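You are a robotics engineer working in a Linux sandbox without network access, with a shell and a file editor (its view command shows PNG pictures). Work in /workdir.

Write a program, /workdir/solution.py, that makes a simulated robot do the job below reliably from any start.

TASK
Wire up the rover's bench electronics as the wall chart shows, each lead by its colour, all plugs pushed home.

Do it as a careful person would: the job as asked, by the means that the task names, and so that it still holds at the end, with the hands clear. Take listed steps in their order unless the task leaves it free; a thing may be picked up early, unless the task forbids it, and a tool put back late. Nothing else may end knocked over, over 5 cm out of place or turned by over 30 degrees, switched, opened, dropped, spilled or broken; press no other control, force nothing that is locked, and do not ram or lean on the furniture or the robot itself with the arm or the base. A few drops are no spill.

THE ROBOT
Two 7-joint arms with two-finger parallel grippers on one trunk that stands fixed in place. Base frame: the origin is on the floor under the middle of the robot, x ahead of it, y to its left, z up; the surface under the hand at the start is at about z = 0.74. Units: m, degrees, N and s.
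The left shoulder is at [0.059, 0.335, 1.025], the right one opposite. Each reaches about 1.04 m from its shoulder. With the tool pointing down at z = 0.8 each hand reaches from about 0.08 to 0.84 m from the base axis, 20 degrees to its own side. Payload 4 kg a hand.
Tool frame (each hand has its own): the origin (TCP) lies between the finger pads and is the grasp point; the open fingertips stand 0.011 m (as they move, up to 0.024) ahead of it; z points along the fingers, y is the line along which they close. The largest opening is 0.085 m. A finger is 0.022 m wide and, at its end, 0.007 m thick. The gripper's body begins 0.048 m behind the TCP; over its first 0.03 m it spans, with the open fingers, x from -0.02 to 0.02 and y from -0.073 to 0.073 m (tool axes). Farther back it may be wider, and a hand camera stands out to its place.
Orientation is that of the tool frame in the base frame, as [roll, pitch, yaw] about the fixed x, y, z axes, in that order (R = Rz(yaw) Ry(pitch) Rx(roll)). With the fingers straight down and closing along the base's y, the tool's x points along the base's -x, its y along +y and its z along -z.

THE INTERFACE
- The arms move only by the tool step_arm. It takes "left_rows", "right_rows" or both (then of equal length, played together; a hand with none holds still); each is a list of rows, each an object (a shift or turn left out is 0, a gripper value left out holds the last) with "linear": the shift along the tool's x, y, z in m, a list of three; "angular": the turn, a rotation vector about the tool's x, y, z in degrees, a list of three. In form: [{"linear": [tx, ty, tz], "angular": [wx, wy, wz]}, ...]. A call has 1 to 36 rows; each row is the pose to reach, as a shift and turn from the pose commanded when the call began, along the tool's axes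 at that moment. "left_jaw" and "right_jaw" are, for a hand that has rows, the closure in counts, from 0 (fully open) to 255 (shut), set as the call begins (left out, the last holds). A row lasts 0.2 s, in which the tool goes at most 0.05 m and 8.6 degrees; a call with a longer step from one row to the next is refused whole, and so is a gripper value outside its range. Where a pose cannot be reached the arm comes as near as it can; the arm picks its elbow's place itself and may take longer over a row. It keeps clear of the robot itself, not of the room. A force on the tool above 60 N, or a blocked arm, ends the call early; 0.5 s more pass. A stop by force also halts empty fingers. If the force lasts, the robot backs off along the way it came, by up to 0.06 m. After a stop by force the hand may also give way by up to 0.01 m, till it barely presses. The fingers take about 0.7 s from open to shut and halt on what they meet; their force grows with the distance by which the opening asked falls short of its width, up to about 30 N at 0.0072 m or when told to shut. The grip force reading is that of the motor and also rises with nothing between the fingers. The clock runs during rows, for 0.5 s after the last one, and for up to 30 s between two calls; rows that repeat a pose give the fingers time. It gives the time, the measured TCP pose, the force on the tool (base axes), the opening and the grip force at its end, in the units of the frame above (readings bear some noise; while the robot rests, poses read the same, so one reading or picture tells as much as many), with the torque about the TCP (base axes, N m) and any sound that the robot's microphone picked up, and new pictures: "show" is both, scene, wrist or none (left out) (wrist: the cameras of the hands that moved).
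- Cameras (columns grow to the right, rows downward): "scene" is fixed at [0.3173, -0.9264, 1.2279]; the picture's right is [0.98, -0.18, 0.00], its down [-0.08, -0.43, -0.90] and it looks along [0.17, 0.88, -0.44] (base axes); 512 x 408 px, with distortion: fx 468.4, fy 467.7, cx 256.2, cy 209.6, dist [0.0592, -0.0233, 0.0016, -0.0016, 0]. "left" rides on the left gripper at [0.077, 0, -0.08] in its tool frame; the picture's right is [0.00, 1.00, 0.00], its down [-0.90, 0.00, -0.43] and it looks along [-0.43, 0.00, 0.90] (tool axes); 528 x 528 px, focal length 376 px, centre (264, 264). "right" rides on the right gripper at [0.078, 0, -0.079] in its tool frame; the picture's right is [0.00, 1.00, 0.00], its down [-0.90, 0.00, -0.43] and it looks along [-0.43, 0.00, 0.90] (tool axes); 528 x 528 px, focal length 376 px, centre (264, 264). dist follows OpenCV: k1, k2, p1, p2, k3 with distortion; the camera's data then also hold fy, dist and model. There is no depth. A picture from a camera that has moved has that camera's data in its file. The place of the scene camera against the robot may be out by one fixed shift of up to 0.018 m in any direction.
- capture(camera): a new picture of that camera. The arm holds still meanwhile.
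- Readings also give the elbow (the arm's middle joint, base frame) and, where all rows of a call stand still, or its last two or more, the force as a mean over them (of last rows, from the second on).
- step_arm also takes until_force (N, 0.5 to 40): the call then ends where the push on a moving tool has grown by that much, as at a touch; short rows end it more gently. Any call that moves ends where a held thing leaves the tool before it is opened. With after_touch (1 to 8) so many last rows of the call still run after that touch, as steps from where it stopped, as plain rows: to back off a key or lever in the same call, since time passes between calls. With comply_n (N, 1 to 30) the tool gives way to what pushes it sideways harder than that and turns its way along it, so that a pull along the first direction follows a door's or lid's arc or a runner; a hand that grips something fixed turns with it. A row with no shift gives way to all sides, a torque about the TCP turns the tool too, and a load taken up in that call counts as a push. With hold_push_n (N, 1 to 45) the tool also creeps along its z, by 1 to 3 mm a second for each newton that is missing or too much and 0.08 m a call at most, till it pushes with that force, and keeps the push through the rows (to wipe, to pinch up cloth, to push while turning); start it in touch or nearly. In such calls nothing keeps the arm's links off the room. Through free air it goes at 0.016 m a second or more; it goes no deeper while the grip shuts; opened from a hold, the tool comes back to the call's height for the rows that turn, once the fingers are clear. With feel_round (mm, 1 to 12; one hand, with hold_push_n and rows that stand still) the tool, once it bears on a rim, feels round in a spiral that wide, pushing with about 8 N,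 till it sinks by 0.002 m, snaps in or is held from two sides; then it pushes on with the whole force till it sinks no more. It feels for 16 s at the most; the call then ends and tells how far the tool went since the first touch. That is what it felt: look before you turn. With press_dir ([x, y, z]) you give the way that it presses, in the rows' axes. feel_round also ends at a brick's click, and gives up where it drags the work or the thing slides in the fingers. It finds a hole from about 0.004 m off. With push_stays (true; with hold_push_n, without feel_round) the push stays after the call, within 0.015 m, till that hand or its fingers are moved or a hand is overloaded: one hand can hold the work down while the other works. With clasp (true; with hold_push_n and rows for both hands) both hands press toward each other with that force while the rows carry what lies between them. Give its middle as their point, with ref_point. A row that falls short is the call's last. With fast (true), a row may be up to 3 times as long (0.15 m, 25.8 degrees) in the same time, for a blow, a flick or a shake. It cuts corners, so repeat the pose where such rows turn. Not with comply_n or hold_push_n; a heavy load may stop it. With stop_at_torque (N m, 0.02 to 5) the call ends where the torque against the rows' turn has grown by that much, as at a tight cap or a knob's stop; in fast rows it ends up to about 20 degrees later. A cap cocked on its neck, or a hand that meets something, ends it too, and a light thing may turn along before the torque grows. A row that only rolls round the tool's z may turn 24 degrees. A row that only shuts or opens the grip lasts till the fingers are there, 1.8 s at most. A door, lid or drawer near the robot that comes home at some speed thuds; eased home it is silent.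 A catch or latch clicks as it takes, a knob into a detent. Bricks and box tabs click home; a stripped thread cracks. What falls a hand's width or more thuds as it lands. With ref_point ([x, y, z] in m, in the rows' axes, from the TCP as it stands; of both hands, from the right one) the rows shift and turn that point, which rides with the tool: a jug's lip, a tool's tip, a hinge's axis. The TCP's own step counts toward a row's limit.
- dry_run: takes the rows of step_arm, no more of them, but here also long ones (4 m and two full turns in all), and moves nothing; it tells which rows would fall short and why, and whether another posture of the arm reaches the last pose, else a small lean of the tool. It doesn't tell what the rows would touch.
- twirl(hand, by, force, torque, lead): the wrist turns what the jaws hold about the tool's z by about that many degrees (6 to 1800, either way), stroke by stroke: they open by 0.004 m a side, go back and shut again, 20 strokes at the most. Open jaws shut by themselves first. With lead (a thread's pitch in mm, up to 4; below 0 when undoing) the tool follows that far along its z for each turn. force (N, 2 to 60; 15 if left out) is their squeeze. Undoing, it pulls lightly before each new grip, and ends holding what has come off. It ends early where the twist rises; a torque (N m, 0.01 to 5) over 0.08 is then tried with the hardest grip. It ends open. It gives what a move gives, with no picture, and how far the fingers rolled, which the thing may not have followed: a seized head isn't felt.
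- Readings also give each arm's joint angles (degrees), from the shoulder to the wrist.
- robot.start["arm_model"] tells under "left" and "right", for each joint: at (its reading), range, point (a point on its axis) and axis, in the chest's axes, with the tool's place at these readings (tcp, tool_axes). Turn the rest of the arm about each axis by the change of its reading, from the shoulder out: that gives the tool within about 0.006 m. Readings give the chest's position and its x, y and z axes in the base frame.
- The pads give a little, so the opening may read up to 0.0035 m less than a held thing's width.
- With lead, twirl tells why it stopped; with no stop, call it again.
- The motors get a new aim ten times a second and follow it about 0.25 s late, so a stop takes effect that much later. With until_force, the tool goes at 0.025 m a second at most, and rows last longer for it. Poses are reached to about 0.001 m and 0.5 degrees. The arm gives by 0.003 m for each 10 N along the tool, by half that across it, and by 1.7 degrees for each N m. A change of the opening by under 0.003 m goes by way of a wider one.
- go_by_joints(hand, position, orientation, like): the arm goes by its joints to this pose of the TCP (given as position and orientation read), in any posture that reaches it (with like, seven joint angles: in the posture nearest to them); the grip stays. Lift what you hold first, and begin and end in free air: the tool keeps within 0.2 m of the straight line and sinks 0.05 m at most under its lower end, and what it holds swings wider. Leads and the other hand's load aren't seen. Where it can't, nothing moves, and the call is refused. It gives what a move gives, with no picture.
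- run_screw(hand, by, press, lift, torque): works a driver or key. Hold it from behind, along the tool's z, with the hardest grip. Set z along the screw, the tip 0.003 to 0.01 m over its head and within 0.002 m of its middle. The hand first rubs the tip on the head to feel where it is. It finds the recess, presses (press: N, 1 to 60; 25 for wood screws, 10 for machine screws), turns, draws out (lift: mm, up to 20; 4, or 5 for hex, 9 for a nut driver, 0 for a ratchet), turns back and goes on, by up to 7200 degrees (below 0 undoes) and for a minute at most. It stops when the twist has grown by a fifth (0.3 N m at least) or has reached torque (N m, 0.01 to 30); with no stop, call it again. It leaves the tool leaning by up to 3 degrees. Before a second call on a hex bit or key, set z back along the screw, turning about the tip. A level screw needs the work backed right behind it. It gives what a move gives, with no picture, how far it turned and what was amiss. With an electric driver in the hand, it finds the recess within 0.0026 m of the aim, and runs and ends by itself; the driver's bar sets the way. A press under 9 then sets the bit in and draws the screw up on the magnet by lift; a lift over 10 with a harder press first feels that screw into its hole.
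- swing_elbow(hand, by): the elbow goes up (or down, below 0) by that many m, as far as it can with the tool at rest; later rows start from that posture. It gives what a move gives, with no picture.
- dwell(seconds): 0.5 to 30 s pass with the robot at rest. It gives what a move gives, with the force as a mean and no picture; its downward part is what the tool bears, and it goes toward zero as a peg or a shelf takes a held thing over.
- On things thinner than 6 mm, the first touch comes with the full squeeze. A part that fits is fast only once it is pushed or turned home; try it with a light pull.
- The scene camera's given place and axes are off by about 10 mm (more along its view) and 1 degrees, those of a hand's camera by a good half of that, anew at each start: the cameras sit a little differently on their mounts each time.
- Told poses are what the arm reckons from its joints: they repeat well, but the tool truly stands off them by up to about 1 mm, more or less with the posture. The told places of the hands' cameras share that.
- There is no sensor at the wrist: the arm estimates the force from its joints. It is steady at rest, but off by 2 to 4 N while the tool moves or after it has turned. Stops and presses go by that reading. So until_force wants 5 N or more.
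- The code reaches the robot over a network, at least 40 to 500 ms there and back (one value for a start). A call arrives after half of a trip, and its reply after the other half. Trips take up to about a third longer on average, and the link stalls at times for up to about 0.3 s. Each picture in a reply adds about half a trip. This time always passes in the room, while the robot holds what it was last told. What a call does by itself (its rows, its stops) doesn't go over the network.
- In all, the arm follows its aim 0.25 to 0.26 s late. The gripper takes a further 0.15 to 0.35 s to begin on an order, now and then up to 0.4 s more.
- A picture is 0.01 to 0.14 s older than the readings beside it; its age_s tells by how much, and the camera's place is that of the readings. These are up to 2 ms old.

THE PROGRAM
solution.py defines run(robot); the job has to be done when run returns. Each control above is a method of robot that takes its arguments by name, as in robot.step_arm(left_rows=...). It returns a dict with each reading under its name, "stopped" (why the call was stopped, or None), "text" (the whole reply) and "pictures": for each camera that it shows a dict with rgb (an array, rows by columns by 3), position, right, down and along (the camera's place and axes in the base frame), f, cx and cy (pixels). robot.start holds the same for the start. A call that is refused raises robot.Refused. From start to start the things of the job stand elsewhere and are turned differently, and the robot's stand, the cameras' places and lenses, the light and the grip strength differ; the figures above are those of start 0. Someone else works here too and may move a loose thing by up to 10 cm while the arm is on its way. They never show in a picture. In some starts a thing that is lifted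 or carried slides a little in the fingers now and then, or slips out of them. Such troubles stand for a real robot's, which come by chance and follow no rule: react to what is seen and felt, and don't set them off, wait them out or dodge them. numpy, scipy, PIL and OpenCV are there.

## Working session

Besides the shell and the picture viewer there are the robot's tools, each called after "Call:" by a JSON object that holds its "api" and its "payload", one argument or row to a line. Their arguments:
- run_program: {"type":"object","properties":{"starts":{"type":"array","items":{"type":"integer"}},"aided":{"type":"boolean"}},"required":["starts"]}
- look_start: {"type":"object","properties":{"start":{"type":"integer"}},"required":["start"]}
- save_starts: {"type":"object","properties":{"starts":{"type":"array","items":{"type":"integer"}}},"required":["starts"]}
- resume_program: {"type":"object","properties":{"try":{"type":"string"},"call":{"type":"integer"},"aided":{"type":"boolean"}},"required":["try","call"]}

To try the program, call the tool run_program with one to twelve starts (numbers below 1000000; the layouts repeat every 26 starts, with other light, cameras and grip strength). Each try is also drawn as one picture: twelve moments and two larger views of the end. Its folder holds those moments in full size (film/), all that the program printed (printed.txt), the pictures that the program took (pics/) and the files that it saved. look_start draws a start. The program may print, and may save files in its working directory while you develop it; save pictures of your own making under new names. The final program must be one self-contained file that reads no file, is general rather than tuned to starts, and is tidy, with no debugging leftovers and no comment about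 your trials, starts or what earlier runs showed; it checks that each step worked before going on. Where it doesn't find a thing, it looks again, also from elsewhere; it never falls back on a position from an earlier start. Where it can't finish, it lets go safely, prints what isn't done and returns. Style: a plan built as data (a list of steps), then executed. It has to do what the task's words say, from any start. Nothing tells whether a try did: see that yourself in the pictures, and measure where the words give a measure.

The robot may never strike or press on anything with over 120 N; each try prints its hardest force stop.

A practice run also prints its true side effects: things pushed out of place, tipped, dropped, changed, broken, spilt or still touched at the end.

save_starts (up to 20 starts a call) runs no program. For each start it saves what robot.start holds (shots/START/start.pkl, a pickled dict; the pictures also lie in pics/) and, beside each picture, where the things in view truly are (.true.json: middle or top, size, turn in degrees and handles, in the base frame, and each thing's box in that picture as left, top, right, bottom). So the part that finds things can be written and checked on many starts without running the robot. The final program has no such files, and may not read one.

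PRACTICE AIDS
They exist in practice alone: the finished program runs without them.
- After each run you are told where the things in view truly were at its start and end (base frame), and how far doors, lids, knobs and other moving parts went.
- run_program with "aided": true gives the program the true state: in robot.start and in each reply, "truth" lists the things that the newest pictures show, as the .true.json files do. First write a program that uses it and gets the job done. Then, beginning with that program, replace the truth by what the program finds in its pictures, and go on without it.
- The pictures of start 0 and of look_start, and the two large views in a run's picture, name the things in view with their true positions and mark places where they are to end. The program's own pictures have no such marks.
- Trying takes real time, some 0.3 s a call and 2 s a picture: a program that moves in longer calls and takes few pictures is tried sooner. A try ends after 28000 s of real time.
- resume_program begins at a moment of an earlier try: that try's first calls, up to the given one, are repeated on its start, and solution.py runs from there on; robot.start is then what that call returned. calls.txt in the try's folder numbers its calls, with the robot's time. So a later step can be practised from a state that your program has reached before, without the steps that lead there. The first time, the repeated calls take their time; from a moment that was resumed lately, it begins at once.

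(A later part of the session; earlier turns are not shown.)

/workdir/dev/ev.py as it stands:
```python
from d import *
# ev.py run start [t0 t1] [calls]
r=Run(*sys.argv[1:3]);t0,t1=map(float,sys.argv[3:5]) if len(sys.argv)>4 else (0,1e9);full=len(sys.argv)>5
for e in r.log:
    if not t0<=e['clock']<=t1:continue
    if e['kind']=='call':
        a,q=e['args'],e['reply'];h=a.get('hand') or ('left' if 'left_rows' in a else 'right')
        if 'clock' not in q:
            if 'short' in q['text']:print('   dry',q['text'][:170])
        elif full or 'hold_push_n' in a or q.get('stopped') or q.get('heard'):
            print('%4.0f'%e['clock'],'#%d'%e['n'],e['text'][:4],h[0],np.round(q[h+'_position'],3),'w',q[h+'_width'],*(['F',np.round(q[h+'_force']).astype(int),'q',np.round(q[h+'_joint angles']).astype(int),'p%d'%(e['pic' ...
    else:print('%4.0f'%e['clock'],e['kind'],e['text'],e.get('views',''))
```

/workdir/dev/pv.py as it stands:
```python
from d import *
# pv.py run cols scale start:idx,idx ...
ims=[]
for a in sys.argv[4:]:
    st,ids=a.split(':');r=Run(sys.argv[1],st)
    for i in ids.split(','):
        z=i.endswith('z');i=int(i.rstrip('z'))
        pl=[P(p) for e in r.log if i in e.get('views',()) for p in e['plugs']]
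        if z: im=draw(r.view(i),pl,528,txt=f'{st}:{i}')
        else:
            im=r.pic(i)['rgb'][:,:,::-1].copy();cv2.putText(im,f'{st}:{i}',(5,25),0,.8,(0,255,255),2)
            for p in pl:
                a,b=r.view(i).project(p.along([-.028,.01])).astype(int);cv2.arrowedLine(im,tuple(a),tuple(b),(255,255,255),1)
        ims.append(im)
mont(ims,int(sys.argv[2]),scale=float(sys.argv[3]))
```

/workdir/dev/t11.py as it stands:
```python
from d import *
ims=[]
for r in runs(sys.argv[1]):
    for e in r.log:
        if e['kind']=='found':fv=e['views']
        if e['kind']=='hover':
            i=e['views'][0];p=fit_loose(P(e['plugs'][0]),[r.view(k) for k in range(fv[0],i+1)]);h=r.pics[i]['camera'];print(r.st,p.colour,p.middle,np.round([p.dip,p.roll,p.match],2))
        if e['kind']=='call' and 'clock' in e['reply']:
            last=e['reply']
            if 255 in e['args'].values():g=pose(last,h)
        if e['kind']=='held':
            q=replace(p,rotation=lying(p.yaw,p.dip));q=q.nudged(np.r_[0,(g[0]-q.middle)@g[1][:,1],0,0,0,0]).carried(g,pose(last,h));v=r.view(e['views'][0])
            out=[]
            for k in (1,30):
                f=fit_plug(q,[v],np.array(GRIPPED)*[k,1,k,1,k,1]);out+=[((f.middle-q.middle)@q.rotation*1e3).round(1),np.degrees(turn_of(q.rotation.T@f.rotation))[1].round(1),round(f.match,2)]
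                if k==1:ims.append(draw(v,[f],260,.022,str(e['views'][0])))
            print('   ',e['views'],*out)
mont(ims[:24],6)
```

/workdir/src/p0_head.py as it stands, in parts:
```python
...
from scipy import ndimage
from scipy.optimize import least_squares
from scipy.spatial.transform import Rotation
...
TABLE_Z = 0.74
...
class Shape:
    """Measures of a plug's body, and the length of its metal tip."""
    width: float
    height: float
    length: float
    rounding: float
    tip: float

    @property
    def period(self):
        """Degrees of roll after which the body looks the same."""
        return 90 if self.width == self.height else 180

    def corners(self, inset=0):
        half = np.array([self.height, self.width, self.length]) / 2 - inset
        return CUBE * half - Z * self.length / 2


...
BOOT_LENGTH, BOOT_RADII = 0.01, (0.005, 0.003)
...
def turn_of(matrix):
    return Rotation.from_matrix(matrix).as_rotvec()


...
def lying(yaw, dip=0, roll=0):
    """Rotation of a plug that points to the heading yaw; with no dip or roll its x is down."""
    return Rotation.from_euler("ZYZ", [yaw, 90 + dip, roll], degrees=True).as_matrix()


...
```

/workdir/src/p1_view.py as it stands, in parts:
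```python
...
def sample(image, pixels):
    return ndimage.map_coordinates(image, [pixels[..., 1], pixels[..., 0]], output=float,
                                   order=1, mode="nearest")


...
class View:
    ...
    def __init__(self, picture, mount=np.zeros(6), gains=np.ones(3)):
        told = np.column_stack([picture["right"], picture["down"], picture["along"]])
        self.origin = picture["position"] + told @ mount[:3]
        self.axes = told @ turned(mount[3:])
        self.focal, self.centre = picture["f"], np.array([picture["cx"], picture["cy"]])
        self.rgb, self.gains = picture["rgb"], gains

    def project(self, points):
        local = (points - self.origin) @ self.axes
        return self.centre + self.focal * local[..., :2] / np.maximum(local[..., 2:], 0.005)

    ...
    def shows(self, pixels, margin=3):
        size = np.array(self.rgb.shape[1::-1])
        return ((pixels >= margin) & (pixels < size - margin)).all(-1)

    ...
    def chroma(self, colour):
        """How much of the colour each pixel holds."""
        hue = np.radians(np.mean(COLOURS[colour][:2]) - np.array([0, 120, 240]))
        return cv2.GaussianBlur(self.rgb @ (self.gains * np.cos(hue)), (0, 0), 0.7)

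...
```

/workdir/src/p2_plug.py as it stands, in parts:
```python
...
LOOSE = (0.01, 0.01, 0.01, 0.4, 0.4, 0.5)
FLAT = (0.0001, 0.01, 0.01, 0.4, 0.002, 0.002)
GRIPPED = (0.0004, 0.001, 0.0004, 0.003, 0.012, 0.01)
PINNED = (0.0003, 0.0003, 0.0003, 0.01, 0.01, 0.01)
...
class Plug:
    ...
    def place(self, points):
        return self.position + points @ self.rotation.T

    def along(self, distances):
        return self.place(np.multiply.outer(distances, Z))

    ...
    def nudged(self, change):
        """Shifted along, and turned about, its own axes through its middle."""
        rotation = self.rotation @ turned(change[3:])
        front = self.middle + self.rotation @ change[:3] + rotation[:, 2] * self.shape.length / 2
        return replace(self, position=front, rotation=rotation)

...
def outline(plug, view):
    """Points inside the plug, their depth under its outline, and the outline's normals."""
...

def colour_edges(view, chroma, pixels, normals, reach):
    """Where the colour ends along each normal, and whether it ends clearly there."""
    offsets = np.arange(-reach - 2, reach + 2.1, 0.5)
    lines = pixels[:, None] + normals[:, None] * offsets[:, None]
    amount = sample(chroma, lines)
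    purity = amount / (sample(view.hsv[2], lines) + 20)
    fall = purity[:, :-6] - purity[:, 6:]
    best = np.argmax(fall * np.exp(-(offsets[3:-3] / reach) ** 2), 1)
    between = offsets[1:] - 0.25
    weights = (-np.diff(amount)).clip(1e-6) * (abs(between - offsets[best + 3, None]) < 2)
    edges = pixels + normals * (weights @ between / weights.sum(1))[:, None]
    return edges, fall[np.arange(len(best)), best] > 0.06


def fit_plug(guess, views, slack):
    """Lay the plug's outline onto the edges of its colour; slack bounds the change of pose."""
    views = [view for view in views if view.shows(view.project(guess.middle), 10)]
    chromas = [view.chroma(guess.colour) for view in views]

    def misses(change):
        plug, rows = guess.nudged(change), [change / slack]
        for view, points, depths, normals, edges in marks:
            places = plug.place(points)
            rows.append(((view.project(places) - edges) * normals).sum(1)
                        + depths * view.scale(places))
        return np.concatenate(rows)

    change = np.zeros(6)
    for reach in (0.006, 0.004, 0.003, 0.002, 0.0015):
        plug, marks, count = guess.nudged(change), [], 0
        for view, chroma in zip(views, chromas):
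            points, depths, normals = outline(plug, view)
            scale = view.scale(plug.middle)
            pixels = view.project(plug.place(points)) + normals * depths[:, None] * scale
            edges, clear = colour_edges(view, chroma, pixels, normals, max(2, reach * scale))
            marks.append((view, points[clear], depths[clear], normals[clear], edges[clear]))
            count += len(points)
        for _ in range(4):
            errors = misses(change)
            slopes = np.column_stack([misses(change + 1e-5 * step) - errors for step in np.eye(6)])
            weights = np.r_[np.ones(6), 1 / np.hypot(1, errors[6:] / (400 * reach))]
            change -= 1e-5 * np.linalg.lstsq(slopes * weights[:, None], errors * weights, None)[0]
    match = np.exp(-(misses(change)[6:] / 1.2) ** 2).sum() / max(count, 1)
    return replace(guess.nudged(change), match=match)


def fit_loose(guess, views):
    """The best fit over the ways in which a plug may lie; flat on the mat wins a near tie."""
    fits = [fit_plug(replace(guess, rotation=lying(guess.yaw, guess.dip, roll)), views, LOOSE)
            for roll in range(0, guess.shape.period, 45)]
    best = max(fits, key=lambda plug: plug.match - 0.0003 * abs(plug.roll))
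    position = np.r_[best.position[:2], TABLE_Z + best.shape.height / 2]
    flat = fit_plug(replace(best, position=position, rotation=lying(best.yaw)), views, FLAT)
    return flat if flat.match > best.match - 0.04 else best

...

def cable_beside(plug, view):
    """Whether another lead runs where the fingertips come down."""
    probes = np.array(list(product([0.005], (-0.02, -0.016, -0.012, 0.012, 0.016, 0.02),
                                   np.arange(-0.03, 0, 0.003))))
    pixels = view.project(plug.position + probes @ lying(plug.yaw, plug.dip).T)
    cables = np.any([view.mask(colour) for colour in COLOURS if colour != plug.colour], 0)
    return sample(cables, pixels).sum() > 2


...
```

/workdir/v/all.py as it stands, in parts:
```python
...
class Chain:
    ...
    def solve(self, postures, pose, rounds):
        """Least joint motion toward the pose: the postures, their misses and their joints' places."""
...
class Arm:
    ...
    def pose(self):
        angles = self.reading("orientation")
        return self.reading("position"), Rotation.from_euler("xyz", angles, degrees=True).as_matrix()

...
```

View /workdir/v/a.jpg

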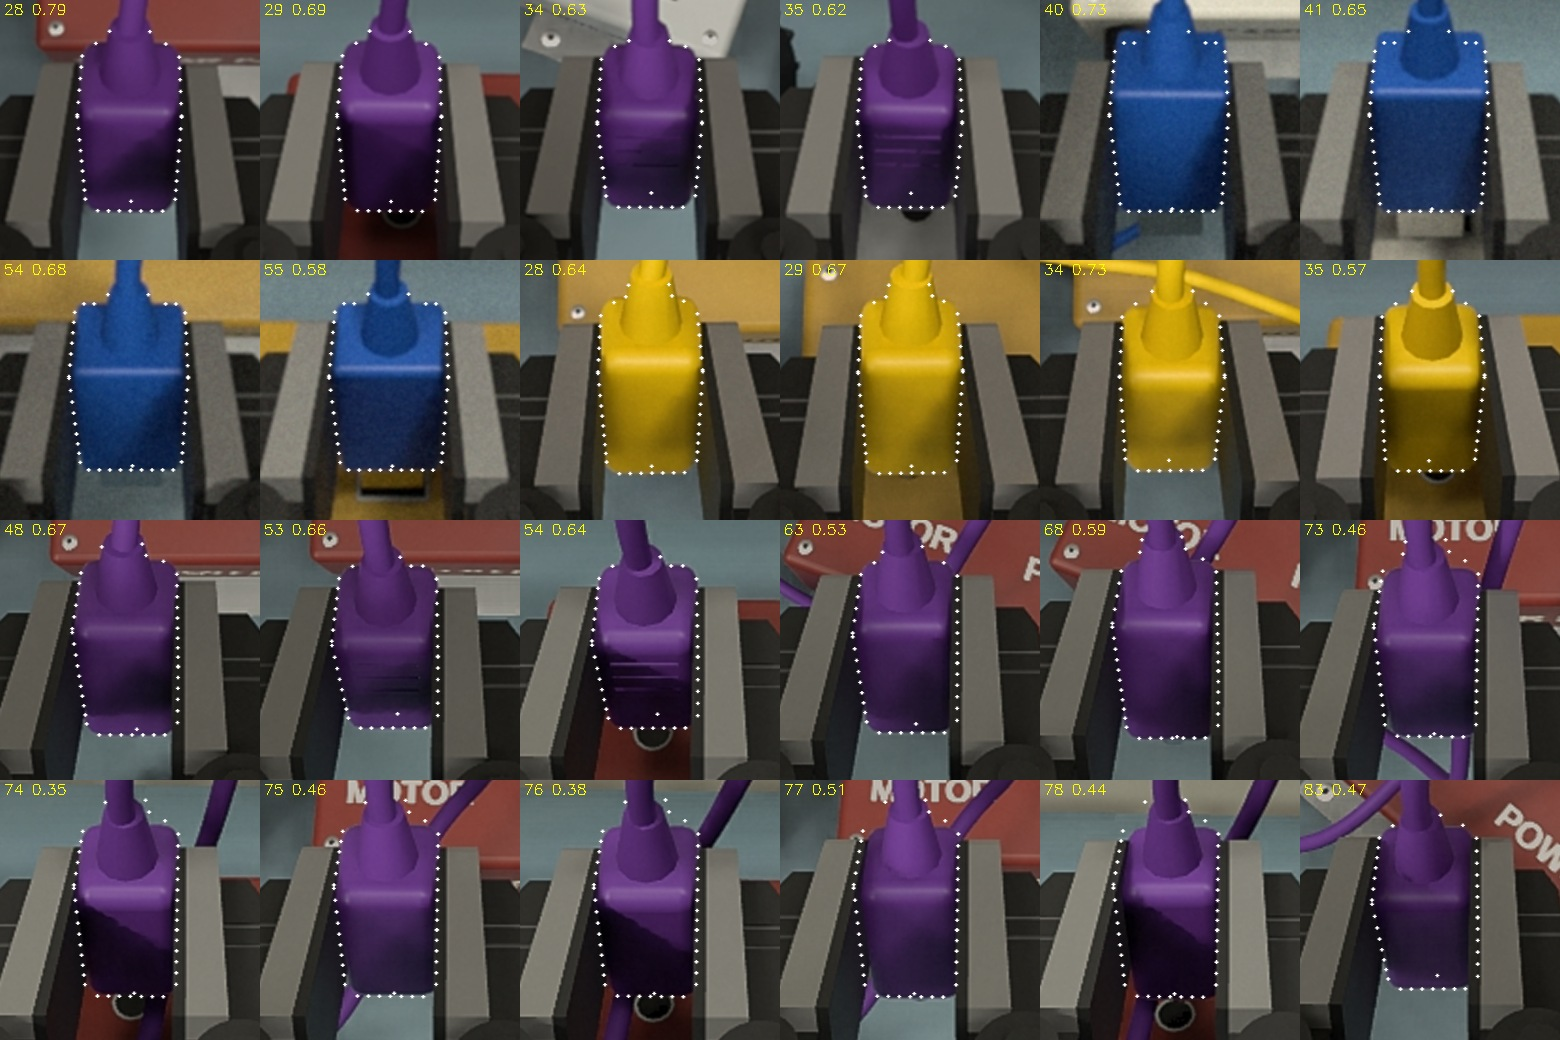

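```bash
cd /workdir; ./py dev/ev.py 11 22 239 262 1;  ./py dev/ev.py 11 22 400 418 1; ./py dev/ev.py 11 1 20 142 1 | grep -v 'found\|move\|held\|hover'
```

```text
 240 held shift [0.4 0.1 0.1] turn [ 0.1 -1.  -0. ] m 0.77 [54]
 240 #99 step l [0.709 0.322 0.816] w 0.0161 F [ 1 -3  2] q [ 48  95  68 122  -6 -75 -78] p54  
 240 #100 step l [0.707 0.322 0.799] w 0.0161 F [ 1 -3  2] q [ 49 102  62 119 -24 -74 -73] p54  it sank and bears again, or is held fro  [-0.003, -0.0013, -0.0057]
 251 #101 step l [0.706 0.322 0.798] w 0.0161 F [-6 -2 28] q [ 49 103  60 118 -28 -75 -72] p54  
 254 #102 step l [0.653 0.322 0.849] w 0.0161 F [ 2 -1  1] q [ 41  53  63 121  56 -46 -78] p54  
 256 print plug in end 1 of the purple lead: the left hand fell short 
 256 #103 step l [0.653 0.322 0.849] w 0.0315 F [ 3 -1  2] q [ 41  53  63 121  55 -46 -78] p54  
 257 #104 step l [0.636 0.322 1.   ] w 0.0315 F [ 2 -1  2] q [  42   44   78   85  126  -71 -142] p54  
 260 #105 step l [0.536 0.284 0.997] w 0.0315 F [2 0 1] q [  62   36   89  104  131  -64 -141] p54  
 261 #106 step l [0.538 0.284 0.997] w 0.0851 F [1 0 0] q [  62   37   89  104  131  -64 -141] p55  
 401 held shift [ 0.9  0.2 -0.5] turn [ 0.2 -0.9 -0.3] m 0.75 [74]
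 401 #173 step l [0.708 0.321 0.815] w 0.0161 F [-1 -2  1] q [ 44  92  58 121 -16 -79 -66] p74  
 402 #174 step l [0.706 0.323 0.797] w 0.0161 F [-1 -4  2] q [ 44  99  51 116 -33 -82 -62] p74  it sank and bears again, or is held fro  [-0.0036, -0.0003, -0.0056]
 414 #175 step l [0.706 0.323 0.797] w 0.0161 F [-5 -4  4] q [ 44  99  51 116 -33 -83 -61] p74  the arm was blocked (hand on something  
 416 #176 step l [0.649 0.323 0.859] w 0.0161 F [-2 -1  1] q [ 41  53  60 127  39 -51 -63] p74  
 418 held shift [-0.4  0.2 -0.7] turn [-0.2 -0.  -0.2] m 0.77 [75]
 418 #178 step l [0.709 0.322 0.813] w 0.0161 F [-2 -2  0] q [ 40  86  51 121 -14 -82 -56] p76  
  21 #10 step l [0.445 0.385 1.051] w 0.0853 F [-1  1  2] q [-44  17 -47  92  13  77 175] p22  
  23 #11 go_b l [0.237 0.484 1.121] w 0.0853 F [0 0 0] q [-25 -22   0 112  13  77 175] p22  
  28 #12 step r [ 0.464 -0.024  1.15 ] w 0.0853 F [-2 -1  0] q [ 12  14 -58  95  58  69  94] p23  
  30 #13 go_b r [ 0.484 -0.41   1.229] w 0.0853 F [-1 -1  1] q [ -6  -4 -29 103  58  69  94] p23  
  36 #14 go_b r [ 0.198 -0.665  1.263] w 0.0853 F [-3 -2  1] q [-24 -22   0 112  59  69  94] p23  
  39 #15 go_b l [0.362 0.406 0.997] w 0.0853 F [0 1 2] q [ 76 -37  59 128  43  60 144] p23  
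  44 #16 step l [0.362 0.407 0.997] w 0.0853 F [0 1 2] q [ 77 -37  60 127  42  61 144] p24  
  45 #17 step l [0.361 0.287 0.996] w 0.0853 F [0 0 0] q [ 85 -22  53 129  34  53 131] p25  
  46 #18 go_b l [0.605 0.364 1.086] w 0.0853 F [-1 -2  0] q [ 71  22  93 125  73 -24 101] p25  
  52 #19 go_b l [0.441 0.306 0.999] w 0.0853 F [1 0 0] q [ 62  65 132 121 115 -99  66] p25  
  56 #20 step l [0.441 0.306 0.878] w 0.032 F [ 1 -1  0] q [ 60  76 119 135 100 -93  72] p26  
  58 #21 step l [0.441 0.306 0.812] w 0.032 F [-1  2  0] q [ 57  83 109 138  90 -93  75] p27  
  60 #23 step l [0.442 0.305 0.787] w 0.032 F [0 0 1] q [ 57  87 106 138  86 -93  75] p27  
  61 #24 step l [0.442 0.306 0.767] w 0.032 F [ 1  2 -2] q [ 57  89 103 138  82 -93  74] p27  
  62 #25 step l [0.442 0.306 0.767] w 0.016 F [ 0  2 -1] q [ 56  89 102 138  82 -93  74] p27  
  64 #26 step l [0.606 0.272 0.861] w 0.016 F [-3  1 -3] q [  59   75   95  126   67  -71 -105] p27  
  70 #28 step l [0.664 0.275 0.812] w 0.016 F [-3  2  0] q [ 62 107  78 130  -2 -70 -98] p29  
  73 #29 step l [0.664 0.273 0.812] w 0.016 F [-3  3  0] q [ 64 109  75 129  -9 -68 -96] p29  
  77 #31 step l [0.663 0.273 0.797] w 0.03 F [-4  2 -1] q [ 64 112  72 128 -16 -68 -95] p29  
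  78 #32 step l [0.573 0.275 1.   ] w 0.03 F [-2  3 -1] q [  68   43   98  115  107  -55 -122] p29  
  82 #33 go_b l [0.624 0.413 1.024] w 0.03 F [-1  2  0] q [ 38  19  52 120  57  -7 -67] p29  
  85 #34 go_b l [0.385 0.314 0.997] w 0.03 F [-1  2 -3] q [  8  -6   4 125   2  43  -6] p29  
  89 #35 step l [0.384 0.314 0.996] w 0.0853 F [-1  2 -3] q [  8  -6   4 126   2  43  -6] p30  
  91 #36 step l [0.384 0.433 0.997] w 0.0853 F [-1  0  0] q [  0  -4  23 123  -8  45  28] p31  
  92 #37 go_b l [0.436 0.3   1.199] w 0.0853 F [-1  1 -1] q [  1 -22   0 112  -7  45  27] p31  
  94 #38 go_b l [0.514 0.303 1.   ] w 0.0853 F [ 0  0 -2] q [ 44  59  90  69 -39 108  72] p31  
  99 #39 step l [0.514 0.304 0.878] w 0.0325 F [ 0  0 -3] q [ 45  66  82  81 -44  94  71] p32  
 101 #40 step l [0.513 0.304 0.812] w 0.0325 F [ 0  1 -2] q [ 45  71  78  84 -49  88  72] p33  
 102 #42 step l [0.513 0.304 0.788] w 0.0325 F [ 0  0 -2] q [ 45  71  76  89 -53  82  74] p33  
 103 #43 step l [0.513 0.304 0.767] w 0.0325 F [ 0 -1  0] q [ 45  73  76  89 -55  81  74] p33  
 105 #44 step l [0.513 0.304 0.767] w 0.016 F [ 0 -1  1] q [ 45  73  76  89 -55  81  74] p33  
 106 #45 step l [0.612 0.338 0.866] w 0.016 F [-4  0  0] q [  58   69   90  122 -106   51   57] p33  
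 110 #47 step l [0.663 0.358 0.821] w 0.016 F [-2  0  3] q [  65  114   88  127 -166   49   56] p35  
 112 #48 step l [0.664 0.359 0.82 ] w 0.016 F [-2 -1  2] q [  66  118   87  126 -170   46   55] p35  
 122 #50 step l [0.664 0.357 0.803] w 0.03 F [0 0 4] q [  69  121   84  124 -175   41   55] p35  
 123 #51 step l [0.578 0.326 1.   ] w 0.03 F [-2 -1  1] q [ 66  49 101 111 -66  55  33] p35  
 126 #52 go_b l [0.29  0.098 1.402] w 0.03 F [0 3 2] q [  1 -40   0 112 -64  54  32] p35  
 132 #53 go_b l [0.463 0.263 1.312] w 0.03 F [-2  1  4] q [-24 -22   0 112 -66  54  33] p35  
 134 #54 step r [ 0.471 -0.217  1.009] w 0.0853 F [ 0 -2  2] q [ -6  21 -30  91  11  71  34] p35  
 137 #55 step r [ 0.472 -0.218  1.011] w 0.0853 F [-1 -3 -1] q [ -6  21 -30  91  11  72  34] p36  
 138 #56 step r [ 0.471 -0.098  1.01 ] w 0.0853 F [ 0 -1 -1] q [ 10  27 -30  82  13  74  19] p37  
 140 #57 go_b r [0.599 0.159 1.167] w 0.0853 F [ 2  0 -2] q [ -8  44 -71  94 -45 -13 -34] p37  
```

```bash
cd /workdir; ./py dev/pv.py 11 4 0.75 1:30,33,42,45,47,60 22:38,41
```

```text
(no output)
```

View /workdir/v/a.jpg

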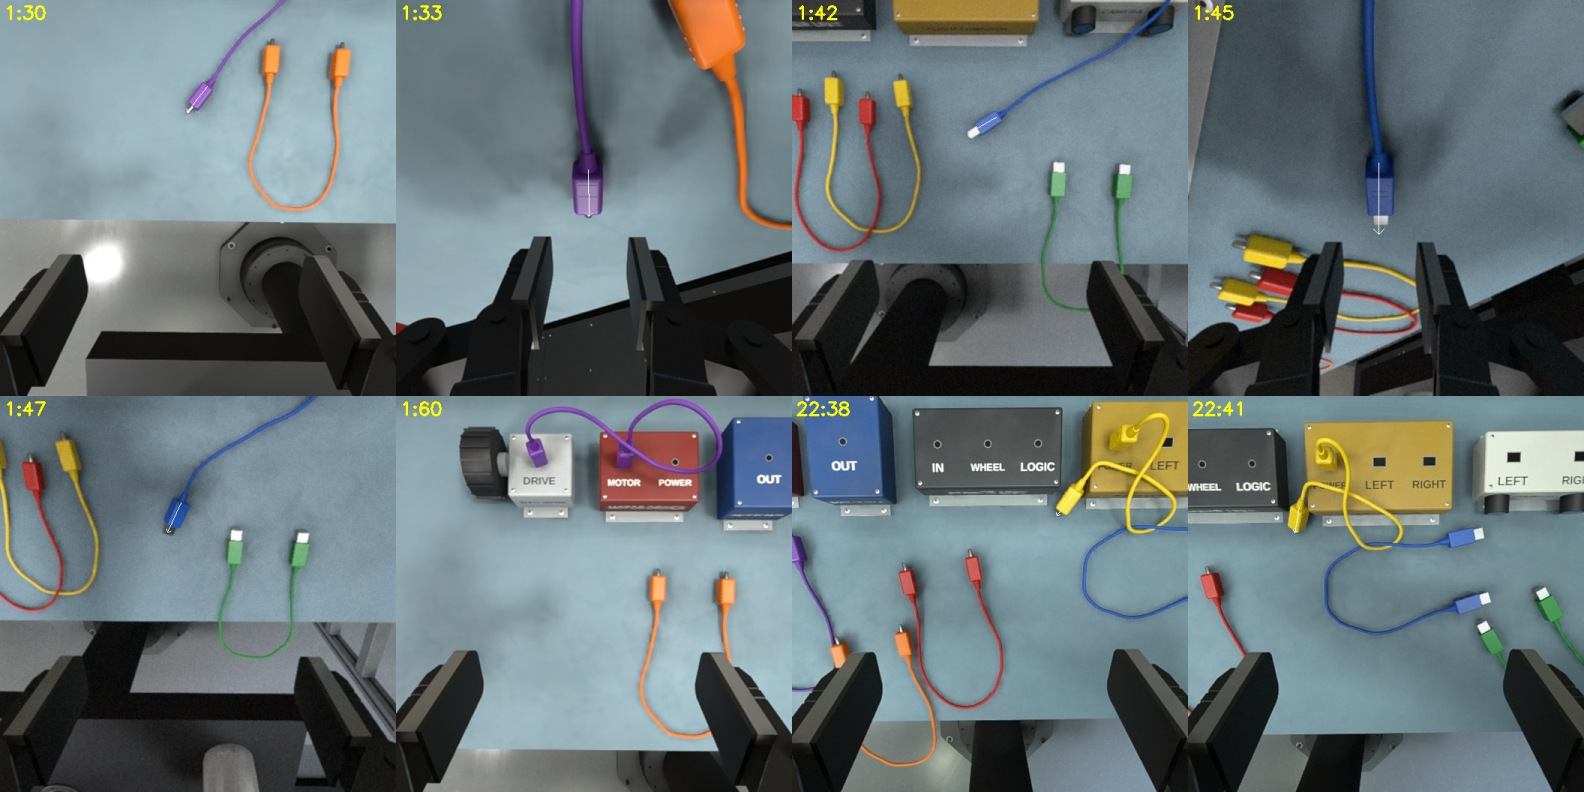

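View /workdir/runs/011_start1/film.png

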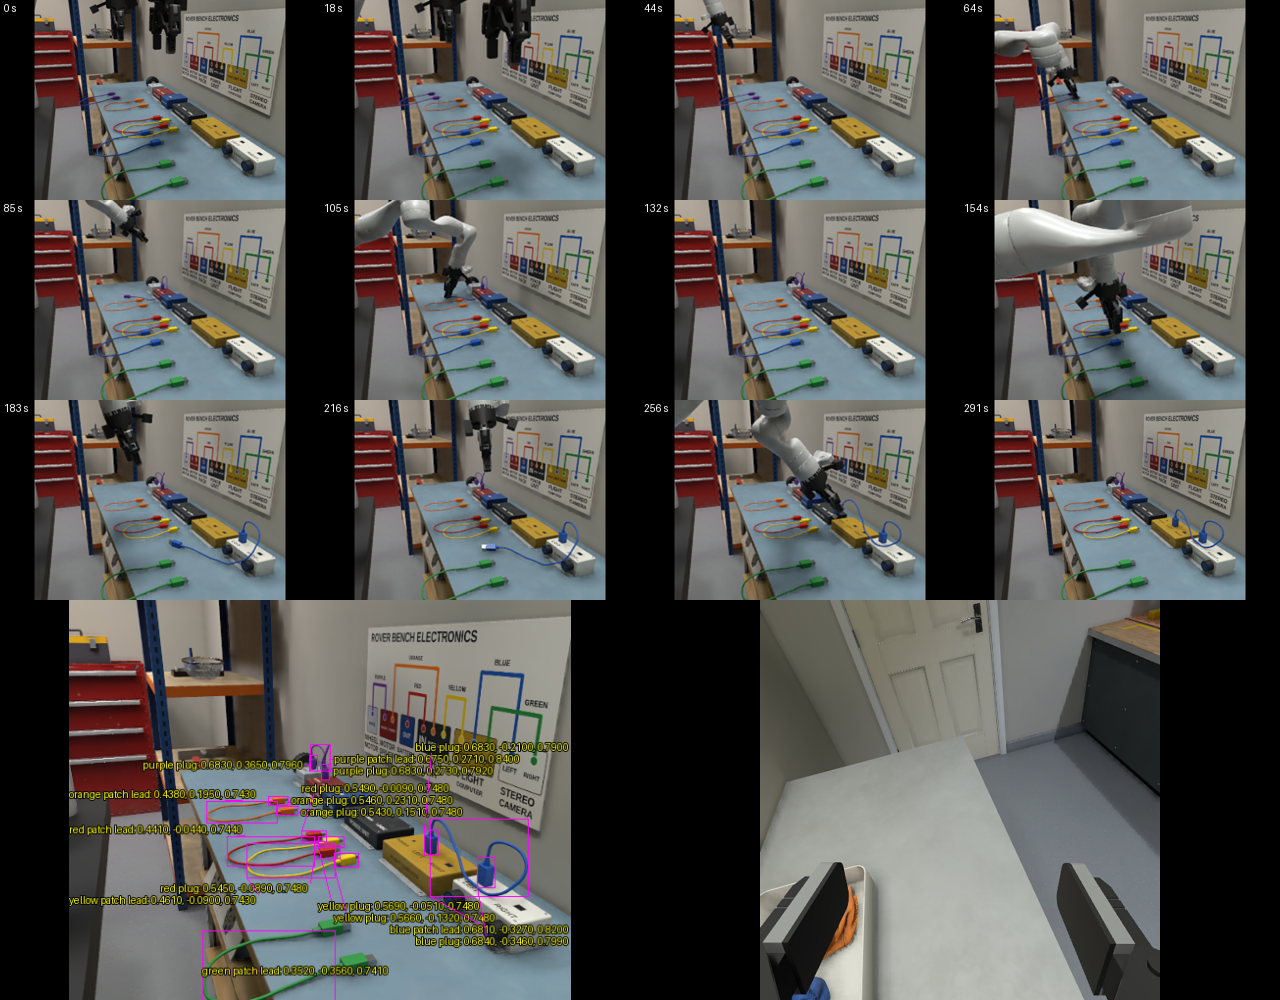

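```bash
cd /workdir; python3 - <<'E'
s=open('src/p2_plug.py').read()
a=s.index('def fit_plug');b=s.index('def cable_beside')
s=s[:a]+'''def fit_plug(guess, views, slack):
    """Lay the plug's outline onto the edges of its colour; slack bounds the change of pose.

    Each picture may be off by a pixel or so, and shade may make the plug look narrower in it.
    """
    views = [view for view in views if view.shows(view.project(guess.middle), 10)]

    def misses(change):
        plug = guess.nudged(change)
        rows = [change / slack, [min(0, plug.lowest - TABLE_Z) / 0.0005]]
        for view, points, depths, normals, edges in marks:
            places = plug.place(points)
            rows.append(((view.project(places) - edges) * normals).sum(1)
                        + depths * view.scale(places))
        return np.concatenate(rows)

    def flaw_effects(normals):
        return np.column_stack([normals, normals[:, 0] ** 2])

    change, flaws = np.zeros(6), np.zeros((len(views), 3))
    for reach in (0.006, 0.004, 0.003, 0.002, 0.0015):
        plug, marks, count = guess.nudged(change), [], 0
        for view, flaw in zip(views, flaws):
            points, depths, normals = outline(plug, view)
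            scale = view.scale(plug.middle)
            outward = depths * scale + flaw_effects(normals) @ flaw
            pixels = view.project(plug.place(points)) + normals * outward[:, None]
            edges, clear = colour_edges(view, plug.colour, pixels, normals, max(2, reach * scale))
            marks.append((view, points[clear], depths[clear], normals[clear], edges[clear]))
            count += len(points)
        effects = block_diag(np.zeros((7, 0)), *(flaw_effects(mark[3]) for mark in marks))
        damping = np.diag(np.r_[np.zeros(6), np.ones(flaws.size)])
        for _ in range(3):
            plain = misses(change)
            errors = plain + effects @ flaws.ravel()
            slopes = np.column_stack([(misses(change + 1e-5 * step) - plain) / 1e-5
                                      for step in np.eye(6)] + [effects])
            weighted = slopes.T * np.r_[np.ones(7), 1 / (1 + (errors[7:] / (400 * reach)) ** 2)]
            solution = np.linalg.solve(weighted @ slopes + damping, -weighted @ plain)
            change, flaws = change + solution[:6], solution[6:].reshape(-1, 3)
    errors = (misses(change) + effects @ flaws.ravel())[7:]
    match = np.exp(-errors ** 2).sum() / max(count, 1) - 0.002 * (flaws ** 2).sum()
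    return replace(guess.nudged(change), match=match)


def fit_loose(guess, views):
    """The best fit over the ways in which a plug may lie; flat on the mat wins a near tie."""
    def turned_to(*angles):
        return guess.nudged(np.r_[0, 0, 0, turn_of(guess.rotation.T @ lying(*angles))])

    dips = {0, 25 * round(guess.dip / 25) or 25}
    fits = [fit_plug(turned_to(guess.yaw, dip, roll), views, LOOSE)
            for dip in dips for roll in range(0, guess.shape.period, 45)]
    best = max(fits, key=lambda plug: plug.match - 0.0002 * abs(plug.roll) - 0.001 * abs(plug.dip))
    position = np.r_[best.position[:2], TABLE_Z + best.shape.height / 2]
    flat = fit_plug(replace(best, position=position, rotation=lying(best.yaw)), views, FLAT)
    return flat if flat.match > best.match - 0.03 else best


def fit_held(expected, view):
    """The plug between the fingers; it may have slid or pivoted on the pads."""
    best = fit_plug(expected, [view], GRIPPED)
    if best.match < 0.7:
        for across, pivot in product((-0.005, 0, 0.005), (-0.3, 0, 0.3)):
            slid = fit_plug(expected.nudged(np.r_[across, 0, 0, 0, pivot, 0]), [view], GRIPPED)
            if slid.match > max(0.65, best.match + 0.12):
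                best = slid
    return best if best.match > 0.45 else expected


'''+s[b:]
s=s.replace("def colour_edges(view, chroma,","def colour_edges(view, colour,").replace("amount = sample(chroma, lines)","amount = sample(view.chroma(colour), lines)")
s=s.replace("GRIPPED = (0.0004, 0.001, 0.0004, 0.003, 0.012, 0.01)","GRIPPED = (0.001, 0.0003, 0.0008, 0.003, 0.04, 0.02)")
s=s.replace('''    @property
    def yaw(self):''','''    @property
    def lowest(self):
        shape = self.shape
        return min(self.place(shape.corners(shape.rounding))[:, 2].min() - shape.rounding,
                   self.along([shape.tip, -shape.length - BOOT_LENGTH])[:, 2].min() - 0.002)

    @property
    def yaw(self):''')
open('src/p2_plug.py','w').write(s)
s=open('src/p0_head.py').read()
s=s.replace("from scipy.optimize","from scipy.linalg import block_diag\nfrom scipy.optimize")
open('src/p0_head.py','w').write(s)
s=open('src/p1_view.py').read()
s=s.replace('''        self.rgb, self.gains = picture["rgb"], gains
''','''        self.rgb, self.gains = picture["rgb"], gains
        self.chroma, self.mask = cache(self.chroma), cache(self.mask)
''')
open('src/p1_view.py','w').write(s)
E
sed -i 's/for k in (1,30)/for k in (1,)/' dev/t11.py; time ./py dev/t11.py 11
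```

```text
1 purple [0.4506 0.3069 0.7479] [ 0.01 -0.    0.93]
    [28] [0.  0.4 0.1] -0.3 0.81
    [29] [ 0.2  0.4 -0. ] -1.1 0.74
1 purple [0.5058 0.3102 0.7479] [-0.    0.01  0.91]
    [34] [-0.2  0.3  0.4] 1.2 0.76
    [35] [-0.1  0.4  0.3] 0.6 0.83
1 blue [ 0.4765 -0.1982  0.7475] [ 0.  -0.   0.9]
    [40] [ 0.9  0.5 -0.4] 0.2 0.73
    [41] [ 1.   0.7 -0.3] -0.2 0.76
1 blue [ 0.5341 -0.2379  0.7513] [ 5.63 89.76  0.87]
1 blue [ 0.508  -0.2512  0.7528] [  3.48 -34.59   0.97]
1 blue [ 0.511  -0.2476  0.7475] [0.01 0.   0.9 ]
    [54] [-0.   0.6  0.6] 1.9 0.89
    [55] [0.3 0.7 0.4] 1.2 0.85
22 yellow [ 0.5862 -0.0834  0.7479] [-0.    0.    0.94]
    [28] [ 0.4  0.2 -0.5] -1.5 0.67
    [29] [ 0.8  0.5 -0.6] -0.6 0.63
22 yellow [ 0.5742 -0.0023  0.7479] [-0.    0.01  0.93]
    [34] [0.1 0.1 0.3] 1.0 0.79
    [35] [-0.5  0.4  0.4] -0.1 0.62
22 purple [0.6303 0.2545 0.7479] [0.   0.03 0.94]
    [48] [ 0.2 -0.3 -0.1] -0.4 0.72
22 purple [0.6159 0.3251 0.7479] [-0.01 -0.02  0.94]
    [53] [-0.1 -0.3  0. ] 0.1 0.75
    [54] [ 0.1 -0.2 -0. ] -0.5 0.7
22 purple [0.6287 0.2645 0.7479] [0.   0.01 0.95]
22 purple [0.5549 0.5329 0.7515] [  1.64 -28.21   0.95]
    [63] [ 1.6  0.  -0.4] -0.4 0.8
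22 purple [0.5545 0.5333 0.7479] [0.   0.01 0.95]
    [68] [-0.2 -0.2  0.2] -1.3 0.72
22 purple [0.5548 0.5331 0.7479] [0.   0.01 0.95]
    [73] [-0.1 -0.2  0.1] -0.3 0.69
    [74] [ 0.6 -0.1 -0.1] -0.1 0.68
    [75] [ 0.8 -0.1 -0.2] -0.1 0.73
    [76] [ 0.1 -0.3 -0. ] 0.2 0.67
    [77] [-1.1 -0.1  0.5] -2.2 0.76
    [78] [-1.  -0.1  0.5] -2.2 0.63
22 purple [0.5531 0.5294 0.7479] [0.   0.01 0.95]
    [83] [ 0.5 -0.   0.1] -0.6 0.73
    [84] [ 0.7 -0.2 -0.1] -0.6 0.63
real	0m6.654s
user	0m6.311s
sys	0m0.443s
```

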